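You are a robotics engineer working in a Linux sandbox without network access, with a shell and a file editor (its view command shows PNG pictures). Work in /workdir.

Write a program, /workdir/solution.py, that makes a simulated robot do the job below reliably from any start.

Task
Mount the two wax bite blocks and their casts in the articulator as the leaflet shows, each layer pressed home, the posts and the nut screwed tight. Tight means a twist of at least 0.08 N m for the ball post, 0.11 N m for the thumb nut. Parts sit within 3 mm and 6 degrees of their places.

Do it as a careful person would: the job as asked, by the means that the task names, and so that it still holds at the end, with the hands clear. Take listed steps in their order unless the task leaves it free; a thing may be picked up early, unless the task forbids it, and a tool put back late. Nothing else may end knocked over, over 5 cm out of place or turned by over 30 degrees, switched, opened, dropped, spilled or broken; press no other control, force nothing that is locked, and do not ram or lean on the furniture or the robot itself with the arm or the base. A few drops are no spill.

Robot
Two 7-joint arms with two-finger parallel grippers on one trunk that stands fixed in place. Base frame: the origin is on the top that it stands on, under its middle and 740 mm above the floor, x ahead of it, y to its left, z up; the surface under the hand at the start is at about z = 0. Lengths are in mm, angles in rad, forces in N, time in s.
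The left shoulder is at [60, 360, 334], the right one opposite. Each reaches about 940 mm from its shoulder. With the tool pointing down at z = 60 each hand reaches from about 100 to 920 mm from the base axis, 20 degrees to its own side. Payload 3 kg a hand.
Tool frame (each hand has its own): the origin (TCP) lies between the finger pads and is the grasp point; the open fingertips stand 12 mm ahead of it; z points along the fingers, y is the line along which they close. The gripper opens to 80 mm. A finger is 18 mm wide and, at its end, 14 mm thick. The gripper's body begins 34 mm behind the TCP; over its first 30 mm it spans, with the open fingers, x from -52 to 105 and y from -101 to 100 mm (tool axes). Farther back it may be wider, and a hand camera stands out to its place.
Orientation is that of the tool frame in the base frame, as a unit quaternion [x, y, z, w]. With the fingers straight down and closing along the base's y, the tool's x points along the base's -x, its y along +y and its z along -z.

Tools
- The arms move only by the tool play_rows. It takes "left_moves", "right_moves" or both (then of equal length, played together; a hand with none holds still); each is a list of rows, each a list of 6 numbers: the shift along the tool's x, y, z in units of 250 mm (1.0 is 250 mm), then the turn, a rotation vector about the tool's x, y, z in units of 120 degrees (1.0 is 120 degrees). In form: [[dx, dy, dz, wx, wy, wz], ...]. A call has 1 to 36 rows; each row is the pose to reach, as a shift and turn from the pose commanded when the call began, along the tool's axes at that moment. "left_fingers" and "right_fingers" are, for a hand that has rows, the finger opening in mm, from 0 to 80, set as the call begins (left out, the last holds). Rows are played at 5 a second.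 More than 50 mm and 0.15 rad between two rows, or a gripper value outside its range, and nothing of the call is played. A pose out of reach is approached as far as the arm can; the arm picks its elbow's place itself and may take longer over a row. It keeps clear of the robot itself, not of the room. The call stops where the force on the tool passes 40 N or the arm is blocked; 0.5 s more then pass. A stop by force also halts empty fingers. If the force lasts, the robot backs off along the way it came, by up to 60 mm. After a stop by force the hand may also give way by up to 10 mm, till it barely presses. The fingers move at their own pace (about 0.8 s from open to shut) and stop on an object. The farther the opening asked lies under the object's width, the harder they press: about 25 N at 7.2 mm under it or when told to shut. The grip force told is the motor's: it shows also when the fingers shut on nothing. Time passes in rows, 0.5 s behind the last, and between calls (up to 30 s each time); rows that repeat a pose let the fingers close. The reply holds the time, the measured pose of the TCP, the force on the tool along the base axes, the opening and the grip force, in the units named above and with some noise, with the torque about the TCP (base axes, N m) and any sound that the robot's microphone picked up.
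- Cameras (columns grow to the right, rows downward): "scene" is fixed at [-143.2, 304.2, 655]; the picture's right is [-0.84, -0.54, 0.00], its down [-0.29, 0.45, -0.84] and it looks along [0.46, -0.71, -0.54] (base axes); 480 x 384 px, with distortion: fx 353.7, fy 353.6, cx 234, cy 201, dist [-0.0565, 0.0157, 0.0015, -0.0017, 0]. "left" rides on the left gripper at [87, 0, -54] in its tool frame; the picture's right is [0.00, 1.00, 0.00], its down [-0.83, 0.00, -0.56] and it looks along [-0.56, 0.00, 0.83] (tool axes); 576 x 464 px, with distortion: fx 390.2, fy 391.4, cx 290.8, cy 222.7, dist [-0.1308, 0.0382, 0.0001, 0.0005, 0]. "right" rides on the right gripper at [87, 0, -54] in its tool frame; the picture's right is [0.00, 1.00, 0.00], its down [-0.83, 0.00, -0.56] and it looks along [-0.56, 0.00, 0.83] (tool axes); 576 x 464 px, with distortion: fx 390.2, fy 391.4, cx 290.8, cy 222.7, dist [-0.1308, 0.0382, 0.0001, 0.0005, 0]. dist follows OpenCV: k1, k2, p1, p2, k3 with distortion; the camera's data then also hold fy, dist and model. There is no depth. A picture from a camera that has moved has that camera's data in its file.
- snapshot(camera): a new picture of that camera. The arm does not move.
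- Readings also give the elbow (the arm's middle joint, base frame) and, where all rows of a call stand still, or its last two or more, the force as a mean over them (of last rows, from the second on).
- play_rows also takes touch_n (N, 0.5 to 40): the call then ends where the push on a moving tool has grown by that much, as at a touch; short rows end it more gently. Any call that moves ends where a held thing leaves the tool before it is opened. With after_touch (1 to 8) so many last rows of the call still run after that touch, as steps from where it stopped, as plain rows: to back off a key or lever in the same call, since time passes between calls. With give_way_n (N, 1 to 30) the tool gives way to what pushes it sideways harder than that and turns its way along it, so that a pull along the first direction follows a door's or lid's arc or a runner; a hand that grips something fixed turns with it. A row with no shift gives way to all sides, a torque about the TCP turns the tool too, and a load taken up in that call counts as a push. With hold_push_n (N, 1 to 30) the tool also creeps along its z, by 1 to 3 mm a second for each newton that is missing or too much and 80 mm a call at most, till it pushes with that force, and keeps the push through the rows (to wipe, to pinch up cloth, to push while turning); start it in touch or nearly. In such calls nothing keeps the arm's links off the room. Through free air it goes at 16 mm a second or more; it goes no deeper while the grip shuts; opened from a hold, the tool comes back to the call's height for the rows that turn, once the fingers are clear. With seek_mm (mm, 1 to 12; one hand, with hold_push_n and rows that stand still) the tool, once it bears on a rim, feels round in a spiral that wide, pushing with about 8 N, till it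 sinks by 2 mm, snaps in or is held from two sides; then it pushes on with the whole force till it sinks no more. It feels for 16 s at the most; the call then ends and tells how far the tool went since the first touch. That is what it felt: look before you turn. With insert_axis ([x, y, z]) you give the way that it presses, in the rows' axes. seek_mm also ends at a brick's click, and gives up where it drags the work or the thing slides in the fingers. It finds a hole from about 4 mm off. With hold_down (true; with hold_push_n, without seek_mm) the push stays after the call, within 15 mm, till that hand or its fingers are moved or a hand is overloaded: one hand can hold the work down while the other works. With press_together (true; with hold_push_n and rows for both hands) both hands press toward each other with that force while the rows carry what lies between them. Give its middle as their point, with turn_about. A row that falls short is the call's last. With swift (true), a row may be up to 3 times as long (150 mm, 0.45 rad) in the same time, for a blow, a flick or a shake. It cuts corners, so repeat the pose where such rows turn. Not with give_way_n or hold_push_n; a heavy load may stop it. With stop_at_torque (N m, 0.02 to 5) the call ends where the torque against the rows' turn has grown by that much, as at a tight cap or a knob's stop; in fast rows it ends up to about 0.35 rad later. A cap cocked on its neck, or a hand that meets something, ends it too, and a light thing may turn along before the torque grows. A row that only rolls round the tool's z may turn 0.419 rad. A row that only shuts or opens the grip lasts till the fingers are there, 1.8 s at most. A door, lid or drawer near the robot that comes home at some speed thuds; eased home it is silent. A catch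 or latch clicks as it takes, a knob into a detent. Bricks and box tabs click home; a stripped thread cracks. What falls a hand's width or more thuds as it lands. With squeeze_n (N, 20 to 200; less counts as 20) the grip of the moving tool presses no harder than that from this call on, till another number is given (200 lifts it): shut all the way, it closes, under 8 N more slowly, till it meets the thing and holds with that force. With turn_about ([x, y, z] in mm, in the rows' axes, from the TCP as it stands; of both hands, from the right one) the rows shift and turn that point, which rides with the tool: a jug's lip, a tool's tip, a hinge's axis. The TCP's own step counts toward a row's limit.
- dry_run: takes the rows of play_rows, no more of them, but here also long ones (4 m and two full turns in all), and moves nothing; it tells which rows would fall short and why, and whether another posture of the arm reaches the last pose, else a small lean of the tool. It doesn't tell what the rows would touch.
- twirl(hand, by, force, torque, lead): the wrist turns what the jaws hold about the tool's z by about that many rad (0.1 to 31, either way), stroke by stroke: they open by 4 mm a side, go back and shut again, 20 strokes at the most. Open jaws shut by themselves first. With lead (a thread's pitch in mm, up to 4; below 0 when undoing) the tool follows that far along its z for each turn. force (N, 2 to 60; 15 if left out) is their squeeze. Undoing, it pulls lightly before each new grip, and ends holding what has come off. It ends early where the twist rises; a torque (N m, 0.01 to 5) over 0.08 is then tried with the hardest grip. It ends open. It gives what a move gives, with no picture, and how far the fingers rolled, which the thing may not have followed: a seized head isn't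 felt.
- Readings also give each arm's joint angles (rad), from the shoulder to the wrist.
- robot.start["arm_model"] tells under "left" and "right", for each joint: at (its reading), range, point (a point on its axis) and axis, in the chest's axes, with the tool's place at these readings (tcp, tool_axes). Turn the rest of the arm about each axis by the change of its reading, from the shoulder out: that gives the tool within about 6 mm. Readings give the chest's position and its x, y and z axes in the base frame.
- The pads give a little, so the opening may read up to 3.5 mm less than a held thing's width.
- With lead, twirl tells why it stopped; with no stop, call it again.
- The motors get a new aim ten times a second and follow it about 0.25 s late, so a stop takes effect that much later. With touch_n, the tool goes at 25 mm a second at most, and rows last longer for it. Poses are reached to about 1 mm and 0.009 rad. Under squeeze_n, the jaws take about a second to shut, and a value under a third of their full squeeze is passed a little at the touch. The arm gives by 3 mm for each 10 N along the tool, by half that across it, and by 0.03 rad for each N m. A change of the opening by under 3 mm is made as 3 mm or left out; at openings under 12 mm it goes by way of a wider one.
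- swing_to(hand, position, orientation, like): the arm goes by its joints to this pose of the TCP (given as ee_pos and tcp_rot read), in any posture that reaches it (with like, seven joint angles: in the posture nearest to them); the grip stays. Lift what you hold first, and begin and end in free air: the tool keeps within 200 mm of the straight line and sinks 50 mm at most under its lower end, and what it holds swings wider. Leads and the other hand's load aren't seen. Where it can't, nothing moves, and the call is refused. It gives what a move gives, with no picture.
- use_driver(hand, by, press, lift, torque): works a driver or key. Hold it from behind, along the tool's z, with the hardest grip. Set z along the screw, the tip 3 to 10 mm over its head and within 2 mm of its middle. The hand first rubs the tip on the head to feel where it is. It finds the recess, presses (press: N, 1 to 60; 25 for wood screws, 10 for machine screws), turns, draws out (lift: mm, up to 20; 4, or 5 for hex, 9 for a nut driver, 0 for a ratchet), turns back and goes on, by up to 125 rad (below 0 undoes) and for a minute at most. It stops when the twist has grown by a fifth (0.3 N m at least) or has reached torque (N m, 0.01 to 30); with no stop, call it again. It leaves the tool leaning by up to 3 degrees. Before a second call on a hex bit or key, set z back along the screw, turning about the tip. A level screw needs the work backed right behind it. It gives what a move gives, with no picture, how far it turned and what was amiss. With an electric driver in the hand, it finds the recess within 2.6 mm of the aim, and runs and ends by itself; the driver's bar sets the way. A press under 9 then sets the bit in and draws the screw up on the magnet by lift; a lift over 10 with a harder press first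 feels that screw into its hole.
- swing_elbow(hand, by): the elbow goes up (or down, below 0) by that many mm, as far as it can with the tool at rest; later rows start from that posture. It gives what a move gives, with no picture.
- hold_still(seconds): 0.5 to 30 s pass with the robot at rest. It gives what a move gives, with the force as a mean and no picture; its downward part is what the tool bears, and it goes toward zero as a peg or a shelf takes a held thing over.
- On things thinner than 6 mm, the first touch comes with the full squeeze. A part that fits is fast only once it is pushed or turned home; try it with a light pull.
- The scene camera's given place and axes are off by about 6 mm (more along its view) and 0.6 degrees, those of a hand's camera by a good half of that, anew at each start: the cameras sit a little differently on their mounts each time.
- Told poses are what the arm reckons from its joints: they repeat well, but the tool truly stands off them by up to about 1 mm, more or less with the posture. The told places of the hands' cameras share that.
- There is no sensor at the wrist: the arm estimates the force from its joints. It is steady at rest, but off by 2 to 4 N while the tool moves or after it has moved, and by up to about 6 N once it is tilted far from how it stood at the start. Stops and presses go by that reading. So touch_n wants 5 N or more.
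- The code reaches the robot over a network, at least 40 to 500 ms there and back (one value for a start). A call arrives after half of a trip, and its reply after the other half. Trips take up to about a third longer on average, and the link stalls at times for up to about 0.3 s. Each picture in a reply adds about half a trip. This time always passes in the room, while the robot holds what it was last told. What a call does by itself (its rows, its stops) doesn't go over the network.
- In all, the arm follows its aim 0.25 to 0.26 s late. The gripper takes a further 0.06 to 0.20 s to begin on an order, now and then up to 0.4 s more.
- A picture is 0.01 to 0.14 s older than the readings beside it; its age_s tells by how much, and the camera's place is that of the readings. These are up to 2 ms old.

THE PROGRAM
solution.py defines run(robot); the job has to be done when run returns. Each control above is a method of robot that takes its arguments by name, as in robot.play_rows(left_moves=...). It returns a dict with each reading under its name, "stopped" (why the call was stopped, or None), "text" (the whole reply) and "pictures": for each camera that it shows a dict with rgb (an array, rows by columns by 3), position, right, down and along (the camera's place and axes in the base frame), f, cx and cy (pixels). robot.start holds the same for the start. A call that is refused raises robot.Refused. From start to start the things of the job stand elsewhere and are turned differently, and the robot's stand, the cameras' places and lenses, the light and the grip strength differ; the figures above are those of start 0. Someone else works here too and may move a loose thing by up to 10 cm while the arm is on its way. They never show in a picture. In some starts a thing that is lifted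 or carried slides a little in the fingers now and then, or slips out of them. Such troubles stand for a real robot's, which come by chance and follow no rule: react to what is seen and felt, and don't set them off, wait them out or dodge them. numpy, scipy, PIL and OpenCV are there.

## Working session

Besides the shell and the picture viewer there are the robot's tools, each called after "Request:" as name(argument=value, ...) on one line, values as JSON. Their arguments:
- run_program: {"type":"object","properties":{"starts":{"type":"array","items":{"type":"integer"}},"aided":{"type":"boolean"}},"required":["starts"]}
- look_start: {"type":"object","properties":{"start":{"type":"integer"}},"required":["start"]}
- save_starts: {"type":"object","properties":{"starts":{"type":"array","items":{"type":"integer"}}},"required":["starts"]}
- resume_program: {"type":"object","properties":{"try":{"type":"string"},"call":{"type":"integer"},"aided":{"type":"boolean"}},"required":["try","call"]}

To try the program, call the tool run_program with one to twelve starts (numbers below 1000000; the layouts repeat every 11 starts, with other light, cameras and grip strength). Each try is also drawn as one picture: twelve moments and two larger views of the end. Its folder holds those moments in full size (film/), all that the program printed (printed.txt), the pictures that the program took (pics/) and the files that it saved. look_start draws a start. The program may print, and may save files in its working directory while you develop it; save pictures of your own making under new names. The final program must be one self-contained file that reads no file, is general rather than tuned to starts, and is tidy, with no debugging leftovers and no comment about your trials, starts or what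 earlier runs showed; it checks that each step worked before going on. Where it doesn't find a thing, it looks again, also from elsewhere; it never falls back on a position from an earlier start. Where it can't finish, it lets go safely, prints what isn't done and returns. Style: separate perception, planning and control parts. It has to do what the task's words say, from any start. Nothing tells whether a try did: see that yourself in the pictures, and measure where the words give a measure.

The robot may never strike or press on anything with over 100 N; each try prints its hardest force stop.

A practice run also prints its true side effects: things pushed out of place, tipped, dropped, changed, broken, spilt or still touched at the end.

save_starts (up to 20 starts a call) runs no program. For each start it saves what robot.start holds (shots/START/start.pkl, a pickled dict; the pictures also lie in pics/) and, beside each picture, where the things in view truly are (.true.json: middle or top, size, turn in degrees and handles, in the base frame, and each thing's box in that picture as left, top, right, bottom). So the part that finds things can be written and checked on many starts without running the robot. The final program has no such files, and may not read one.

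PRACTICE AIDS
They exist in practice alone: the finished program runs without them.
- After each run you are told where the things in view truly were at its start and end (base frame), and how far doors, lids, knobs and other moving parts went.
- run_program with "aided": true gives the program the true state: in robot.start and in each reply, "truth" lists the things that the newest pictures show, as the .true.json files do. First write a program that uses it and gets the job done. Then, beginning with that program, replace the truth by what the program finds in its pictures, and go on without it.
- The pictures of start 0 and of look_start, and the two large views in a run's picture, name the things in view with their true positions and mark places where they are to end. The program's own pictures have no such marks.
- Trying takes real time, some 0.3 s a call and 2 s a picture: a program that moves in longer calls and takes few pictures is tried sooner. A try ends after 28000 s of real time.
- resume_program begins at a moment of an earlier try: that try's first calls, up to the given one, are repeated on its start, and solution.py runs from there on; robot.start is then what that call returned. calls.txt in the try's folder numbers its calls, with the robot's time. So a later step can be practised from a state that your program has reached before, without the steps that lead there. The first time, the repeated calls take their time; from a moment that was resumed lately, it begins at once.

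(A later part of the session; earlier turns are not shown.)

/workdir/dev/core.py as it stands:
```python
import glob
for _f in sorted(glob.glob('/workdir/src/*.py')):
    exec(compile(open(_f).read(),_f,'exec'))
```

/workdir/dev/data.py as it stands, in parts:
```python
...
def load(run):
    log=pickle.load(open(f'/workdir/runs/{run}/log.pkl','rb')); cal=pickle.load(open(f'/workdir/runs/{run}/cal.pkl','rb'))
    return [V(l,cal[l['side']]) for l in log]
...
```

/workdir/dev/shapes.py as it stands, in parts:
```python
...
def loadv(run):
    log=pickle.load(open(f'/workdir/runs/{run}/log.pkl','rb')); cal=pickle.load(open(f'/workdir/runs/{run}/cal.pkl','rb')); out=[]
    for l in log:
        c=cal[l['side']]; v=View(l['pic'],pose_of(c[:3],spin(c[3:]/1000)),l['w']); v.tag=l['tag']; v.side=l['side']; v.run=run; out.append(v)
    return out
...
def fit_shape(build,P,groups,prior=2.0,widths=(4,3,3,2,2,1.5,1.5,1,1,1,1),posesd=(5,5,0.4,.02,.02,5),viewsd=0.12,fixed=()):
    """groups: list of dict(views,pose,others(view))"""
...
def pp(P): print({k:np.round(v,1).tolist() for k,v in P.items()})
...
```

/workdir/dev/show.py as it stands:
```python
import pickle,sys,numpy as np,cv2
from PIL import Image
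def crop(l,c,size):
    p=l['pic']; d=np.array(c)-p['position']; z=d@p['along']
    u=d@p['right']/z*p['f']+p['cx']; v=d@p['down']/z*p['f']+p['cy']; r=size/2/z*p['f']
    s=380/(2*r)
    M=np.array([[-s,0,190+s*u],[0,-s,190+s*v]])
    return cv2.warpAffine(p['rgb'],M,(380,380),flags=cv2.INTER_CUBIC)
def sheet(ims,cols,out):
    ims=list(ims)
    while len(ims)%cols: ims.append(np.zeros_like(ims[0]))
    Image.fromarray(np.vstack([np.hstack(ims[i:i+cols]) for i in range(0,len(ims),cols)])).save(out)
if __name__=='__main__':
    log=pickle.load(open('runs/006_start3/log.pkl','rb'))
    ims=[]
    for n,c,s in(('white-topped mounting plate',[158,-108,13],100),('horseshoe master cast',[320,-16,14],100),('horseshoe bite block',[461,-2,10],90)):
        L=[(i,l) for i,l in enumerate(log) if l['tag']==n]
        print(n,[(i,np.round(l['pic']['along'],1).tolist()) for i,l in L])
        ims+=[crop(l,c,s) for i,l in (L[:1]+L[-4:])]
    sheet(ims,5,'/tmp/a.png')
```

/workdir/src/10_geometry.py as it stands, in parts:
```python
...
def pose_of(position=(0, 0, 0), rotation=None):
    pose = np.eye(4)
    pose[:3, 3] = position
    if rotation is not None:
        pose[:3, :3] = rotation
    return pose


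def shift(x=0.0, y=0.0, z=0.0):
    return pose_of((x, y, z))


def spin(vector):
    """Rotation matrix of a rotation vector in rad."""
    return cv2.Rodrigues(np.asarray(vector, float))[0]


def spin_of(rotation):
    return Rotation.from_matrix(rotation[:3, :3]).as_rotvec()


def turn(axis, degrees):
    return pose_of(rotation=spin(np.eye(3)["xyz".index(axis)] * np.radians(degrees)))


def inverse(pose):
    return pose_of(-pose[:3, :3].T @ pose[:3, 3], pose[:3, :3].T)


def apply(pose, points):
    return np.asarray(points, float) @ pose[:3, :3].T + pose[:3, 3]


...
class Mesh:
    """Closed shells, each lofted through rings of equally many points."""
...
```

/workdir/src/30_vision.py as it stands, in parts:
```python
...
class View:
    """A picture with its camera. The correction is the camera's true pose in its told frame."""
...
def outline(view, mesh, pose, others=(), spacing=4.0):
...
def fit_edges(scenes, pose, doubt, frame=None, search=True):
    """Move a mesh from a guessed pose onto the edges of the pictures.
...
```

View /tmp/a.png

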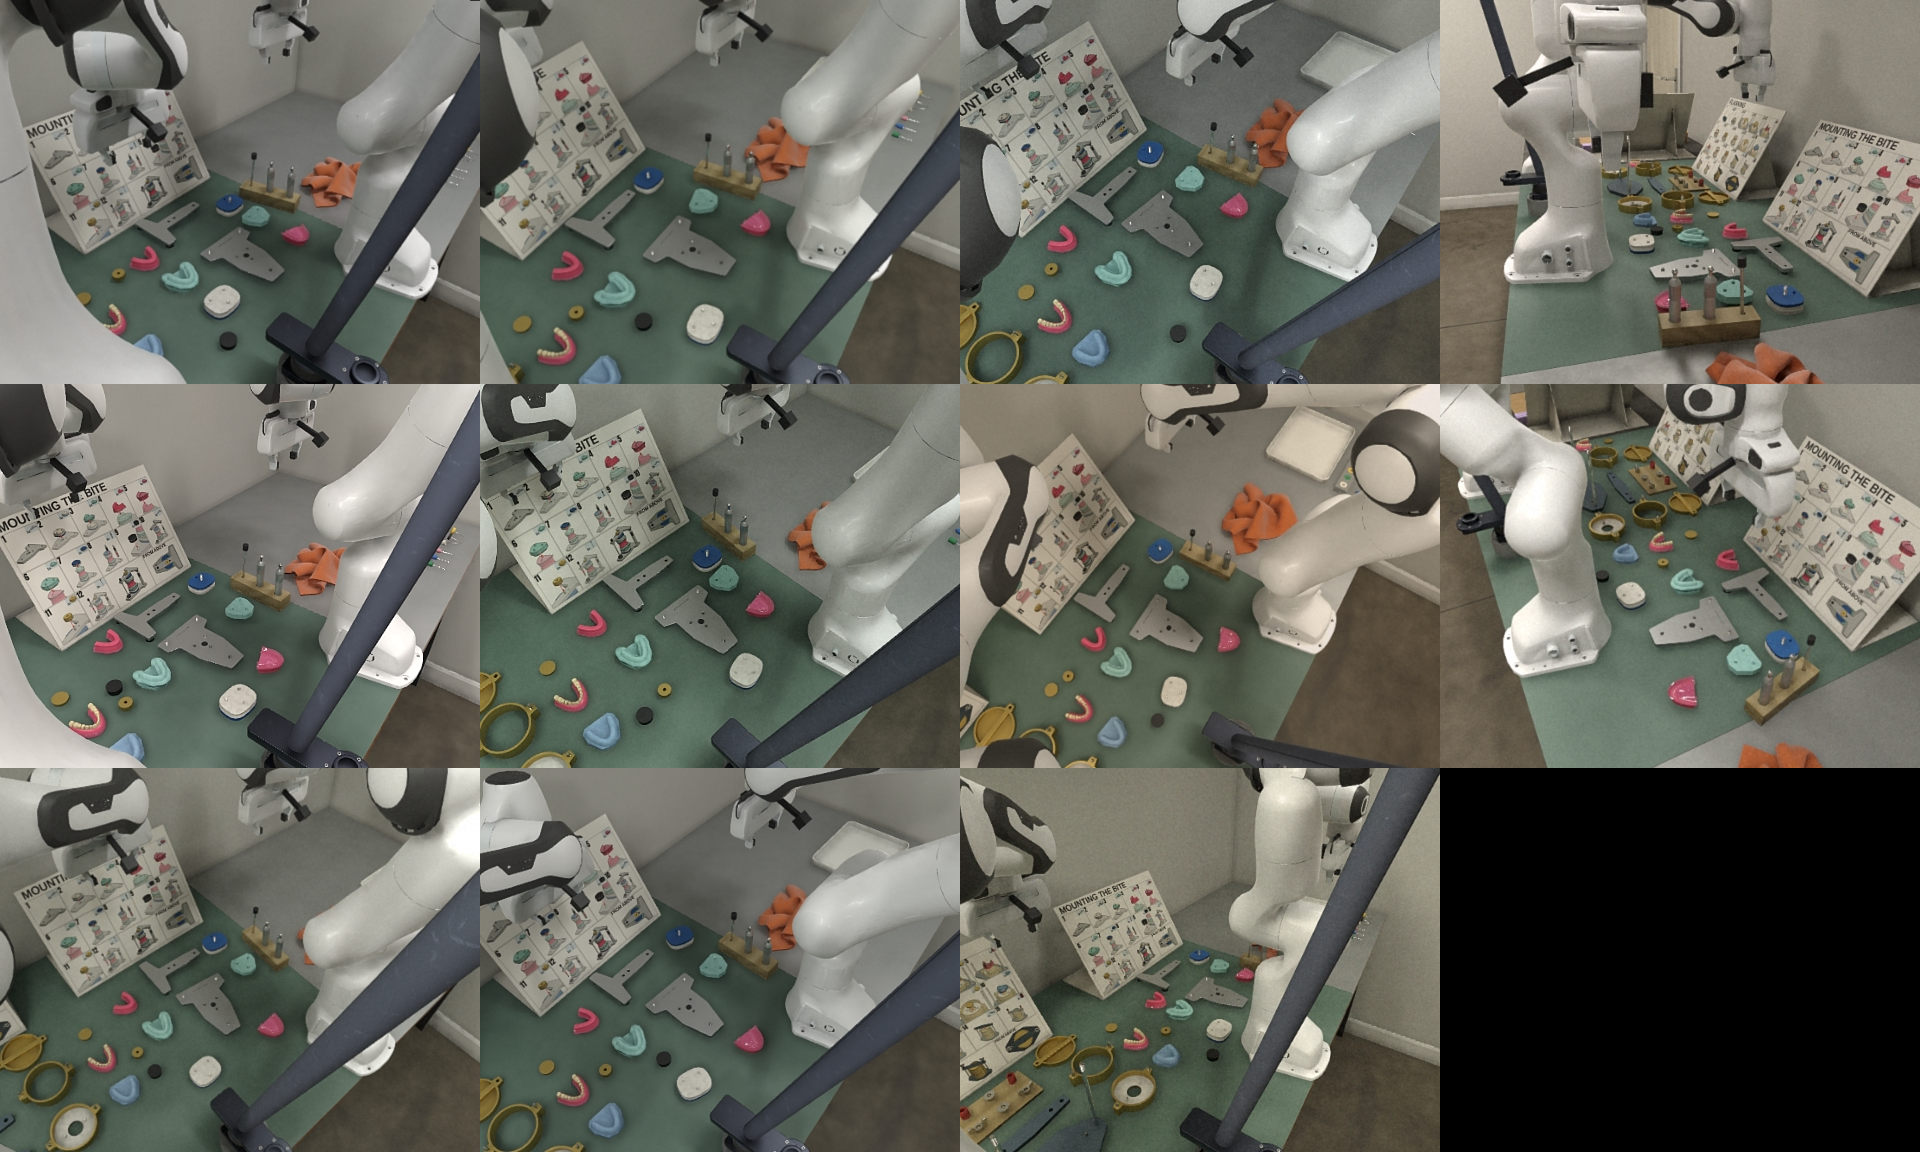

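```bash
cd /workdir && cat > /tmp/p.py <<'E'
import sys; sys.path.insert(0,'/workdir/dev')
from shapes import *
ims=[]
for run in('006_start3','007_start7'):
    Vs=[v for v in loadv(run) if v.tag=='fingers']
    print([(v.side,v.opening) for v in Vs]); print(pickle.load(open(f'runs/{run}/cal.pkl','rb')))
    for i in (0,2,4,8): ims.append(cv2.resize((255*(Vs[i].rgb/255)**0.7).astype(np.uint8)[280:],None,fx=1.7,fy=1.7,interpolation=cv2.INTER_CUBIC))
sheet(ims,2,'/tmp/a.png')
v=loadv('006_start3'); v=[x for x in v if x.tag=='fingers'][2]
from PIL import Image
Image.fromarray(cv2.resize((255*(v.rgb/255)**0.55).astype(np.uint8)[300:,130:450],None,fx=6,fy=6,interpolation=cv2.INTER_CUBIC)).save('/tmp/b.png')
E
python3 /tmp/p.py
```

```text
[('left', 79.9), ('left', 59.8), ('left', 40.1), ('left', 20.1), ('left', 4.1), ('left', 79.6), ('right', 79.9), ('right', 59.8), ('right', 40.1), ('right', 20.1), ('right', 4.1), ('right', 79.9)]
{'left': array([ 0.43, -3.27,  0.02,  0.55,  0.5 , -2.25]), 'right': array([ 3.01,  1.66, -0.23, -1.3 , -1.74, -2.58])}
[('left', 80.0), ('left', 60.2), ('left', 40.0), ('left', 19.8), ('left', 3.8), ('left', 80.0), ('right', 80.0), ('right', 60.2), ('right', 40.0), ('right', 19.8), ('right', 3.8), ('right', 79.7)]
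{'left': array([-1.18,  0.61,  2.91, -0.43,  5.67,  0.8 ]), 'right': array([-1.05,  0.12,  0.11,  2.33,  0.08, -9.42])}
```

View /tmp/a.png

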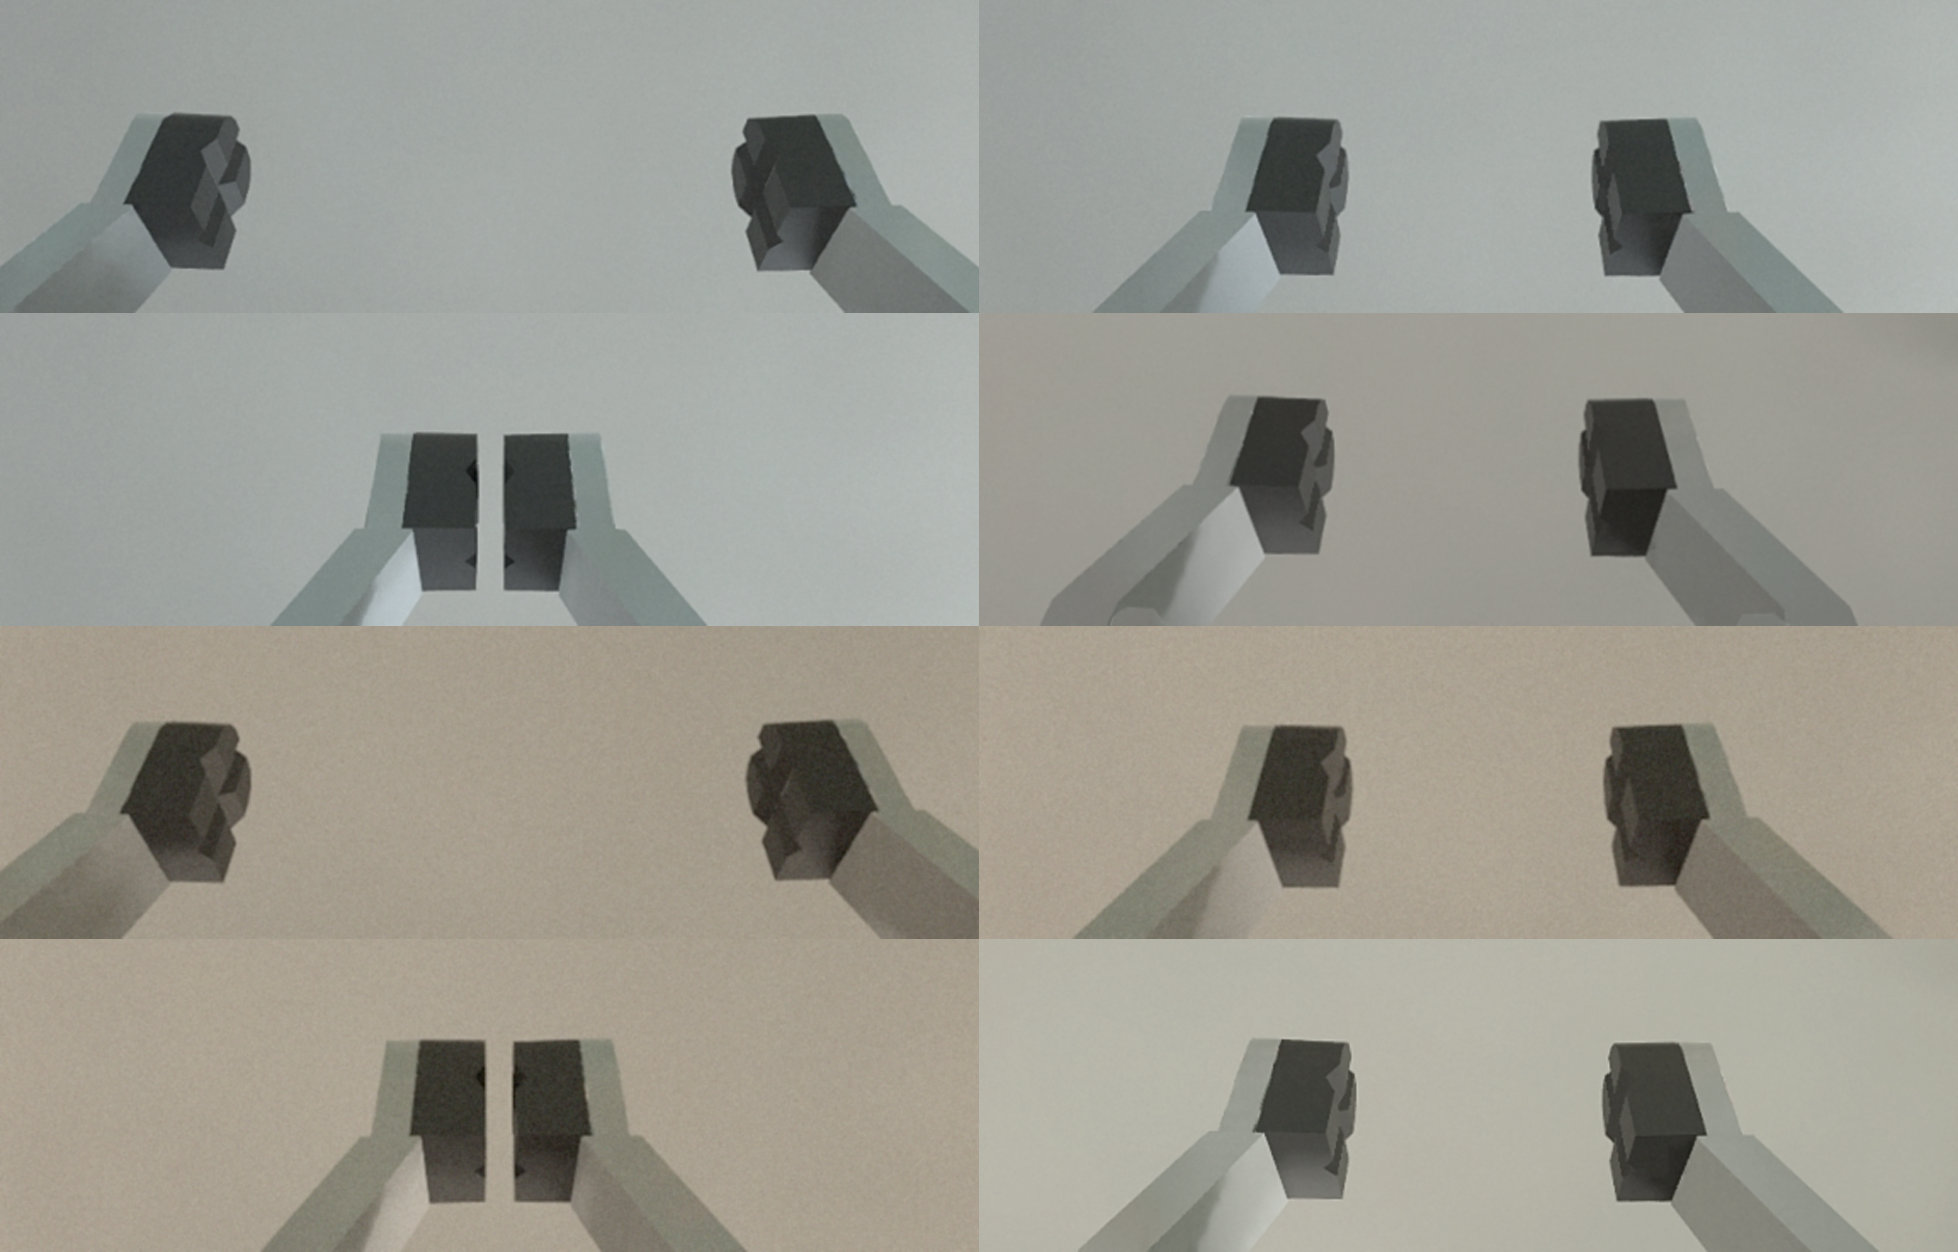

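View /tmp/b.png

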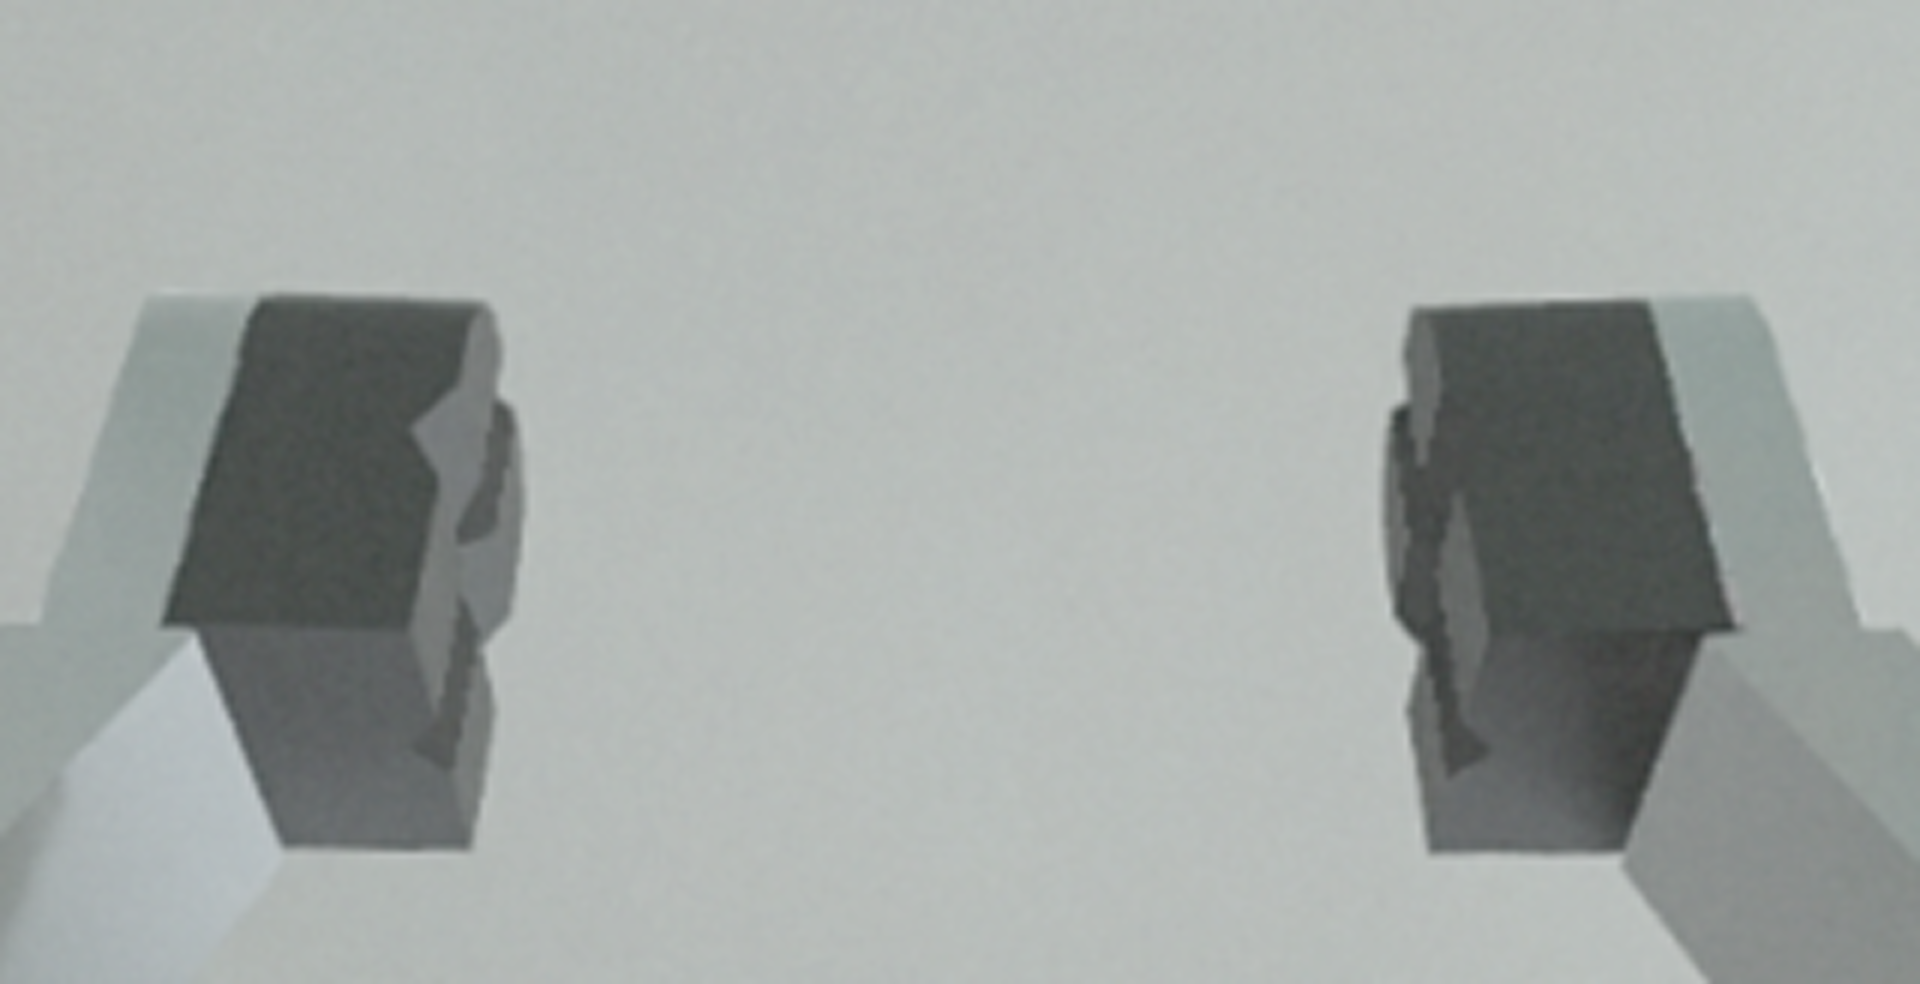

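```bash
cd /workdir && cat > /tmp/p.py <<'E'
import sys; sys.path.insert(0,'/workdir/dev')
from shapes import *
def rect_(x,y0,y1,z): return [(x,y0,z),(x,y1,z),(-x,y1,z),(-x,y0,z)]
def build(p):
    return Mesh([rect_(*r) for r in p['pad']],[rect_(*r) for r in p['back']],[rect_(*r) for r in p['bar']])
P=dict(pad=[(8.7,0,10.5,-9),(8.7,0,9,6.5),(6.5,0,8.5,9.5)],back=[(8.5,10.5,15,-9),(8.5,9,13.5,6.5),(6.5,8.5,13,9.5)],bar=[(10,16,26,-34),(9,9,17,-9)])
Vs=[v for run in('006_start3','007_start7') for v in loadv(run) if v.tag=='fingers']
groups=[dict(views=Vs,pose=np.eye(4),at=lambda v,s=s:v.tool@turn('z',s)@shift(0,v.opening/2,0),sd=[1e-3]*6) for s in(0,180)]
P2=fit_shape(build,P,groups,prior=2,widths=(5,4,3,3,2,2,1.5,1.5,1,1,1,1),viewsd=0.2); pp(P2)
M=build(P2); pickle.dump(P2,open('dev/finger.pkl','wb'))
ims=[]
for v in [Vs[i] for i in(0,2,8,14,18,22)]:
    im=cv2.resize((255*(v.rgb/255)**0.7).astype(np.uint8),None,fx=3,fy=3,interpolation=cv2.INTER_CUBIC)
    for g in groups:
        for x,y in np.rint(outline(v,M,g['at'](v),[],1.0).pixels*3+1).astype(int): im[y,x]=(255,255,0)
    ims.append(im[3*320:])
sheet(ims,1,'/tmp/a.png')
E
python3 /tmp/p.py
```

```text
support 0.51 steps [[0.0, 0.0, 0.0, 0.0, -0.0, -0.0], [0.0, -0.0, 0.0, -0.0, -0.0, 0.0]]
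{'pad': [[5.7, -0.4, 11.0, -7.1], [9.0, 0.1, 9.4, 6.8], [6.5, 0.1, 10.2, 11.3]], 'back': [[9.2, 9.4, 14.3, -9.6], [9.0, 9.4, 14.2, 8.1], [7.3, 9.9, 14.6, 10.6]], 'bar': [[6.5, 16.7, 32.2, -28.5], [9.6, 9.3, 15.8, -7.0]]}
```

View /tmp/a.png

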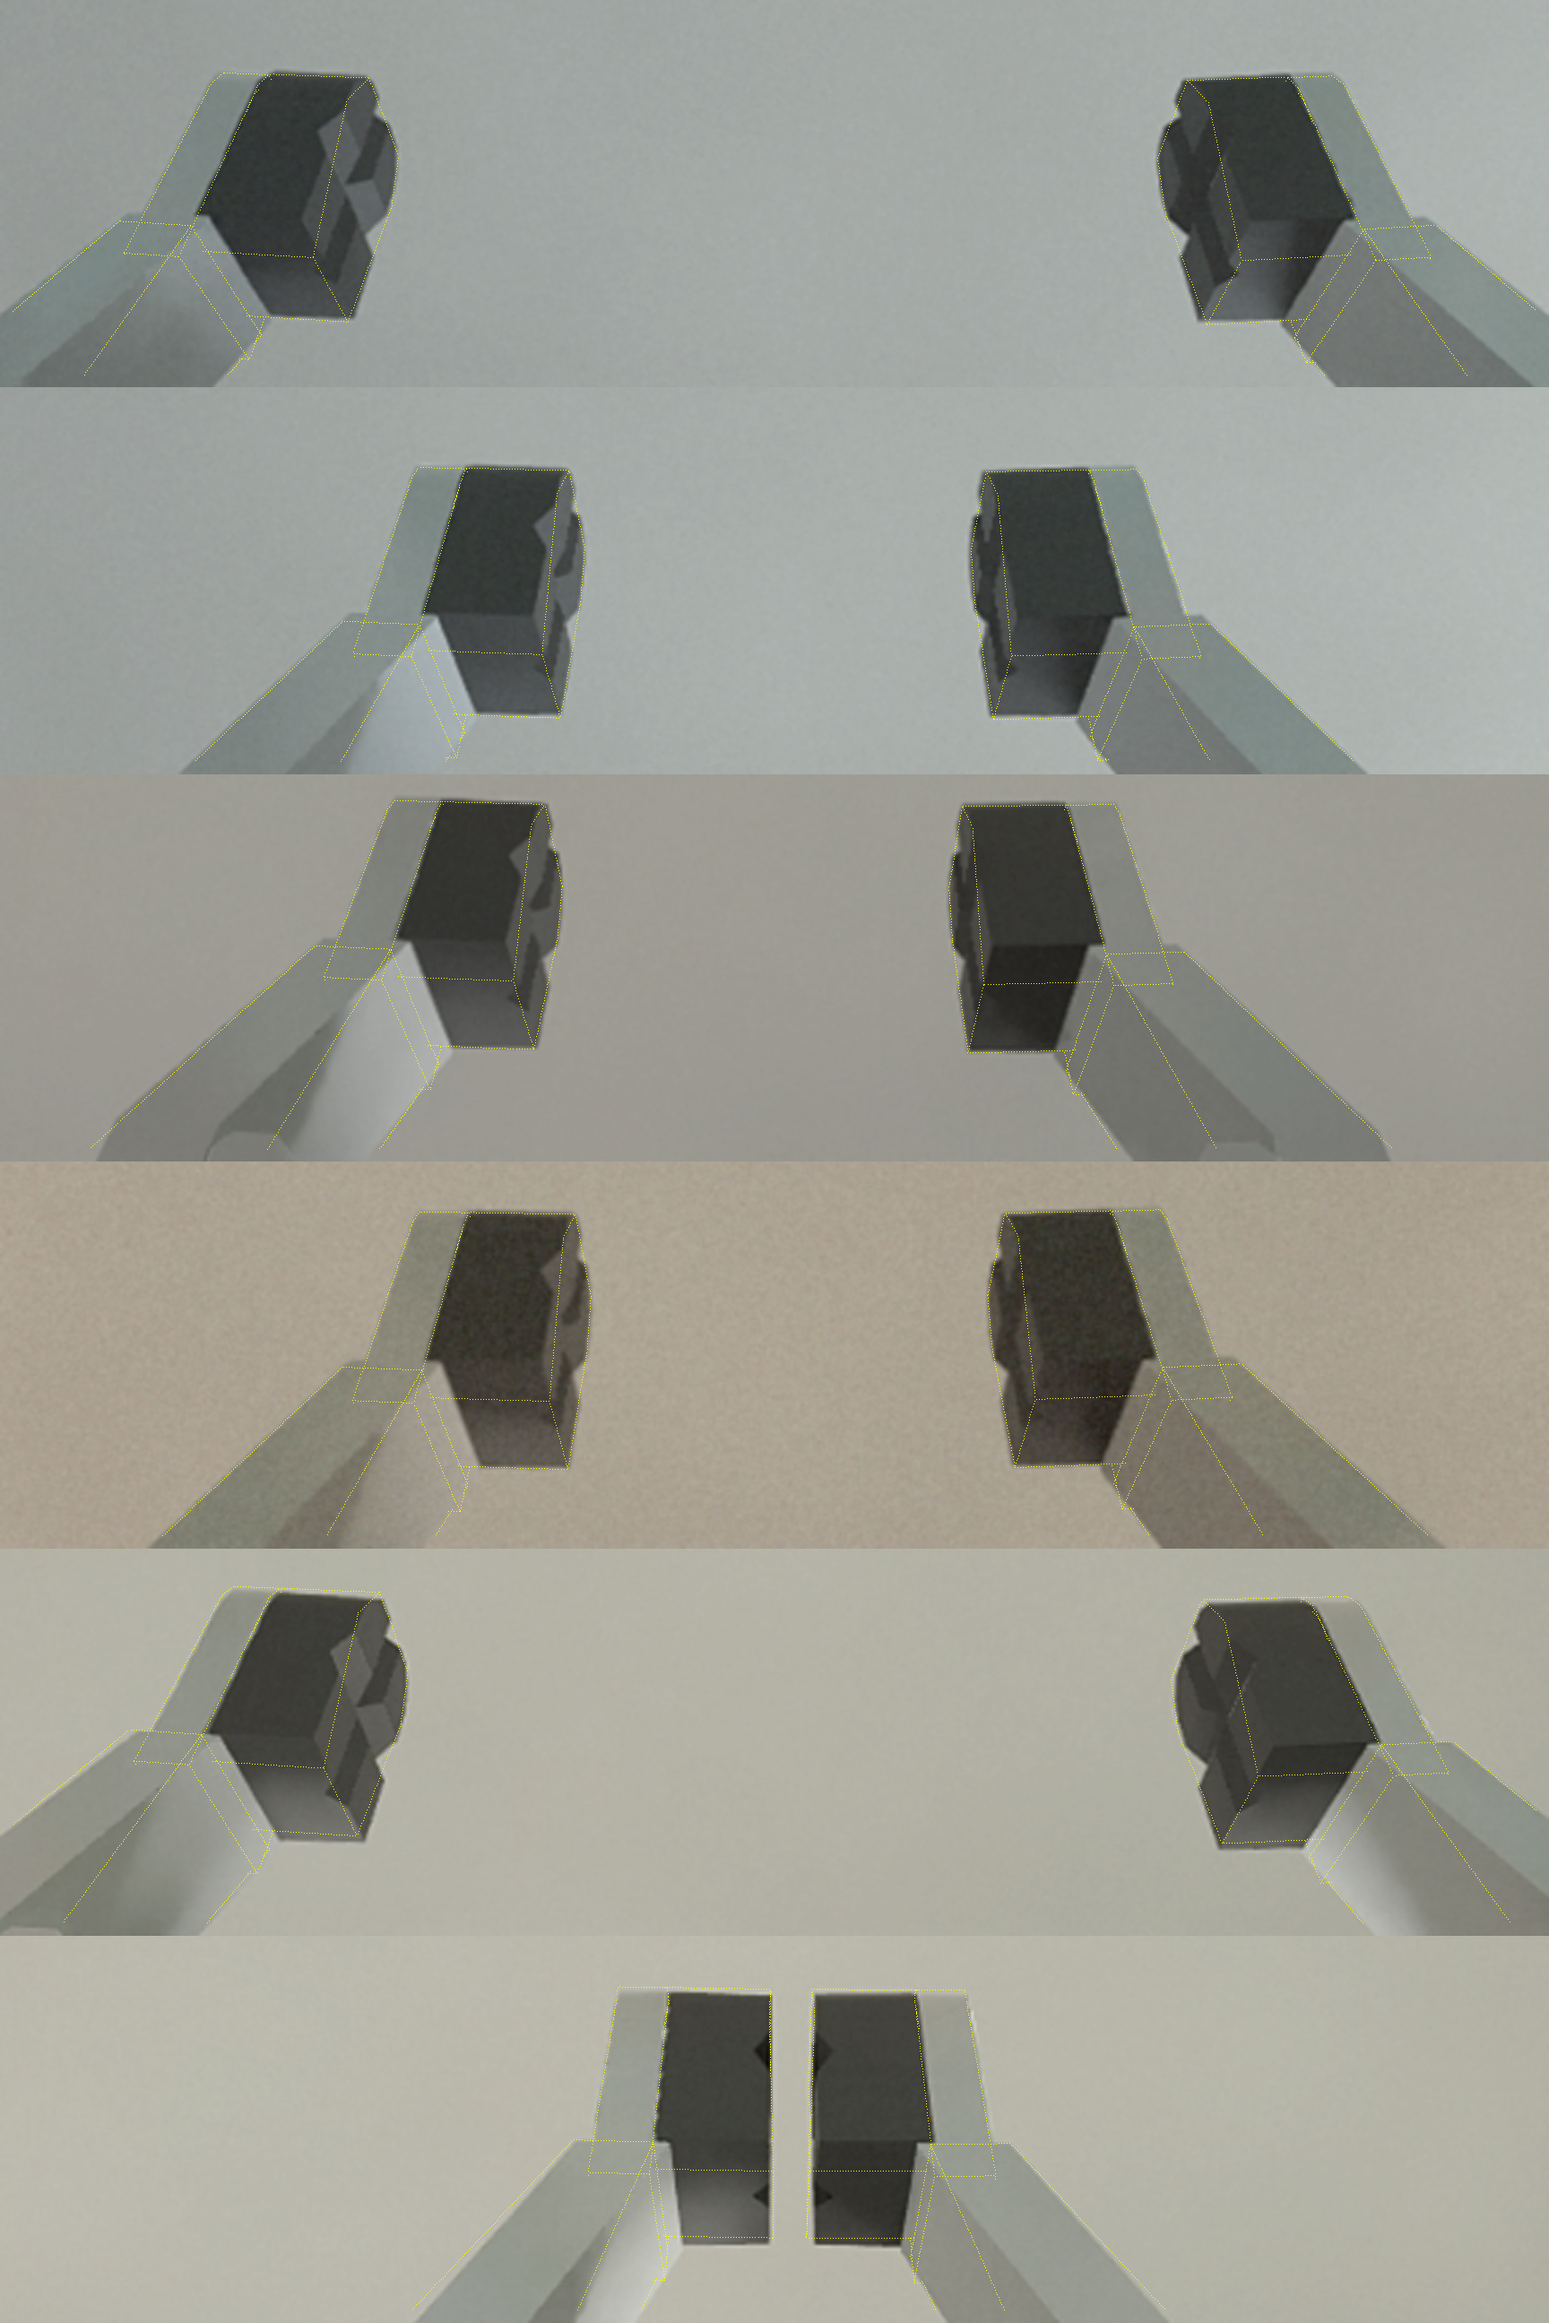

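```bash
cd /workdir && sed -i 's/^P=dict.*/P=dict(pad=[(8.8,0,8,-6),(8.8,0,9,9),(6.5,0,9.5,11.7)],back=[(8.8,9.3,14.5,-6),(8.8,9.4,14.2,9),(6.5,9.5,14.2,11.7)],bar=[(10,17,28,-30),(9,8,16,-6)])/; s/widths=(5,4,3,3,2,2,1.5/widths=(3,3,2,2,1.5/; s/viewsd=0.2/viewsd=0.25/' /tmp/p.py && cat >> /tmp/p.py <<'E'
def both(P,w):
    L=build(P).lofts[:int(os.environ.get('NL',1))]; return Mesh(*[apply(turn('z',s)@shift(0,w/2,0),l) for l in L for s in(0,180)])
for run in('006_start3','007_start7'):
    log=pickle.load(open(f'runs/{run}/log.pkl','rb')); cal=pickle.load(open(f'runs/{run}/cal.pkl','rb'))
    for side in('left','right'):
        L=[l for l in log if l['tag']=='fingers' and l['side']==side]; c=cal[side]; C=pose_of(c[:3],spin(c[3:]/1000))
        for sel in([0],[0,4],[0,1,2,3,4]):
            vs=[View(L[i]['pic'],opening=L[i]['w']) for i in sel]; v=vs[0]
            f=fit_edges([(x,both(P2,x.opening),[]) for x in vs],v.tool,(2,2,2,.2,.2,.2),frame=v.camera)
            E=inverse(CAMERA_MOUNT)@inverse(f.pose)@v.camera
            d=lambda p:apply(CAMERA_MOUNT@E@inverse(C)@inverse(CAMERA_MOUNT),p)-p
            print(run,side,sel,round(f.support,2),E[:3,3],spin_of(E)*1000,'BA',c,'err at tcp',d(np.zeros(3)),'at 100',d(np.array([0,0,100.])))
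E
python3 /tmp/p.py
```

```text
support 0.7 steps [[0.0, 0.0, -0.0, 0.0, 0.0, -0.0], [0.0, -0.0, 0.0, -0.0, -0.0, -0.0]]
{'pad': [[8.7, 0.1, 9.6, -5.6], [8.5, 0.2, 9.6, 9.7], [5.8, 0.2, 10.2, 11.9]], 'back': [[8.8, 9.6, 14.4, -5.8], [8.7, 9.5, 14.3, 8.5], [7.3, 9.8, 14.5, 10.6]], 'bar': [[9.7, 19.9, 29.2, -27.7], [9.2, 8.2, 15.5, -5.9]]}
006_start3 left [0] 0.68 [ 0.7  -2.92  0.07] [ 1.75 -0.43 -1.4 ] BA [ 0.43 -3.27  0.02  0.55  0.5  -2.25] err at tcp [-0.25  0.15 -0.05] at 100 [-0.13  0.12 -0.05]
006_start3 left [0, 4] 0.74 [ 1.04 -2.86 -0.07] [ 1.93 -3.12 -0.53] BA [ 0.43 -3.27  0.02  0.55  0.5  -2.25] err at tcp [-0.21  0.2  -0.19] at 100 [-0.08 -0.01 -0.19]
006_start3 left [0, 1, 2, 3, 4] 0.73 [ 0.97 -2.94 -0.1 ] [ 1.37 -2.05 -0.84] BA [ 0.43 -3.27  0.02  0.55  0.5  -2.25] err at tcp [-0.17  0.24 -0.22] at 100 [-0.08  0.11 -0.22]
006_start3 right [0] 0.69 [ 2.93  2.06 -0.04] [ 0.12 -1.5  -2.92] BA [ 3.01  1.66 -0.23 -1.3  -1.74 -2.58] err at tcp [-0.37 -0.05  0.05] at 100 [-0.22 -0.05  0.05]
006_start3 right [0, 4] 0.72 [ 3.05  2.06 -0.13] [ 0.01 -2.41 -2.42] BA [ 3.01  1.66 -0.23 -1.3  -1.74 -2.58] err at tcp [-0.32 -0.03 -0.03] at 100 [-0.19 -0.08 -0.03]
006_start3 right [0, 1, 2, 3, 4] 0.72 [ 3.01  2.02 -0.2 ] [-0.2  -1.77 -2.41] BA [ 3.01  1.66 -0.23 -1.3  -1.74 -2.58] err at tcp [-0.26 -0.01 -0.08] at 100 [-0.15 -0.   -0.08]
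007_start7 left [0] 0.68 [-0.7   0.74  2.85] [0.3  1.93 2.01] BA [-1.18  0.61  2.91 -0.43  5.67  0.8 ] err at tcp [-0.04  0.09 -0.06] at 100 [ 0.03 -0.15 -0.06]
007_start7 left [0, 4] 0.76 [-1.09  0.81  2.8 ] [0.68 4.55 0.74] BA [-1.18  0.61  2.91 -0.43  5.67  0.8 ] err at tcp [-0.04 -0.01 -0.11] at 100 [ 0.07 -0.1  -0.11]
007_start7 left [0, 1, 2, 3, 4] 0.73 [-1.02  0.72  2.72] [0.26 3.92 0.75] BA [-1.18  0.61  2.91 -0.43  5.67  0.8 ] err at tcp [ 0.05  0.01 -0.15] at 100 [ 0.12 -0.14 -0.15]
007_start7 right [0] 0.71 [-0.78 -0.17  0.76] [ 2.11 -3.09 -6.62] BA [-1.05  0.12  0.11  2.33  0.08 -9.42] err at tcp [-0.14 -0.14  0.68] at 100 [-0.16 -0.25  0.68]
007_start7 right [0, 4] 0.76 [-0.91 -0.17  0.73] [ 1.82 -1.96 -6.61] BA [-1.05  0.12  0.11  2.33  0.08 -9.42] err at tcp [-0.14 -0.17  0.63] at 100 [-0.19 -0.18  0.63]
007_start7 right [0, 1, 2, 3, 4] 0.75 [-0.92 -0.21  0.62] [ 1.75 -1.86 -6.49] BA [-1.05  0.12  0.11  2.33  0.08 -9.42] err at tcp [-0.04 -0.17  0.56] at 100 [-0.1  -0.16  0.56]
```

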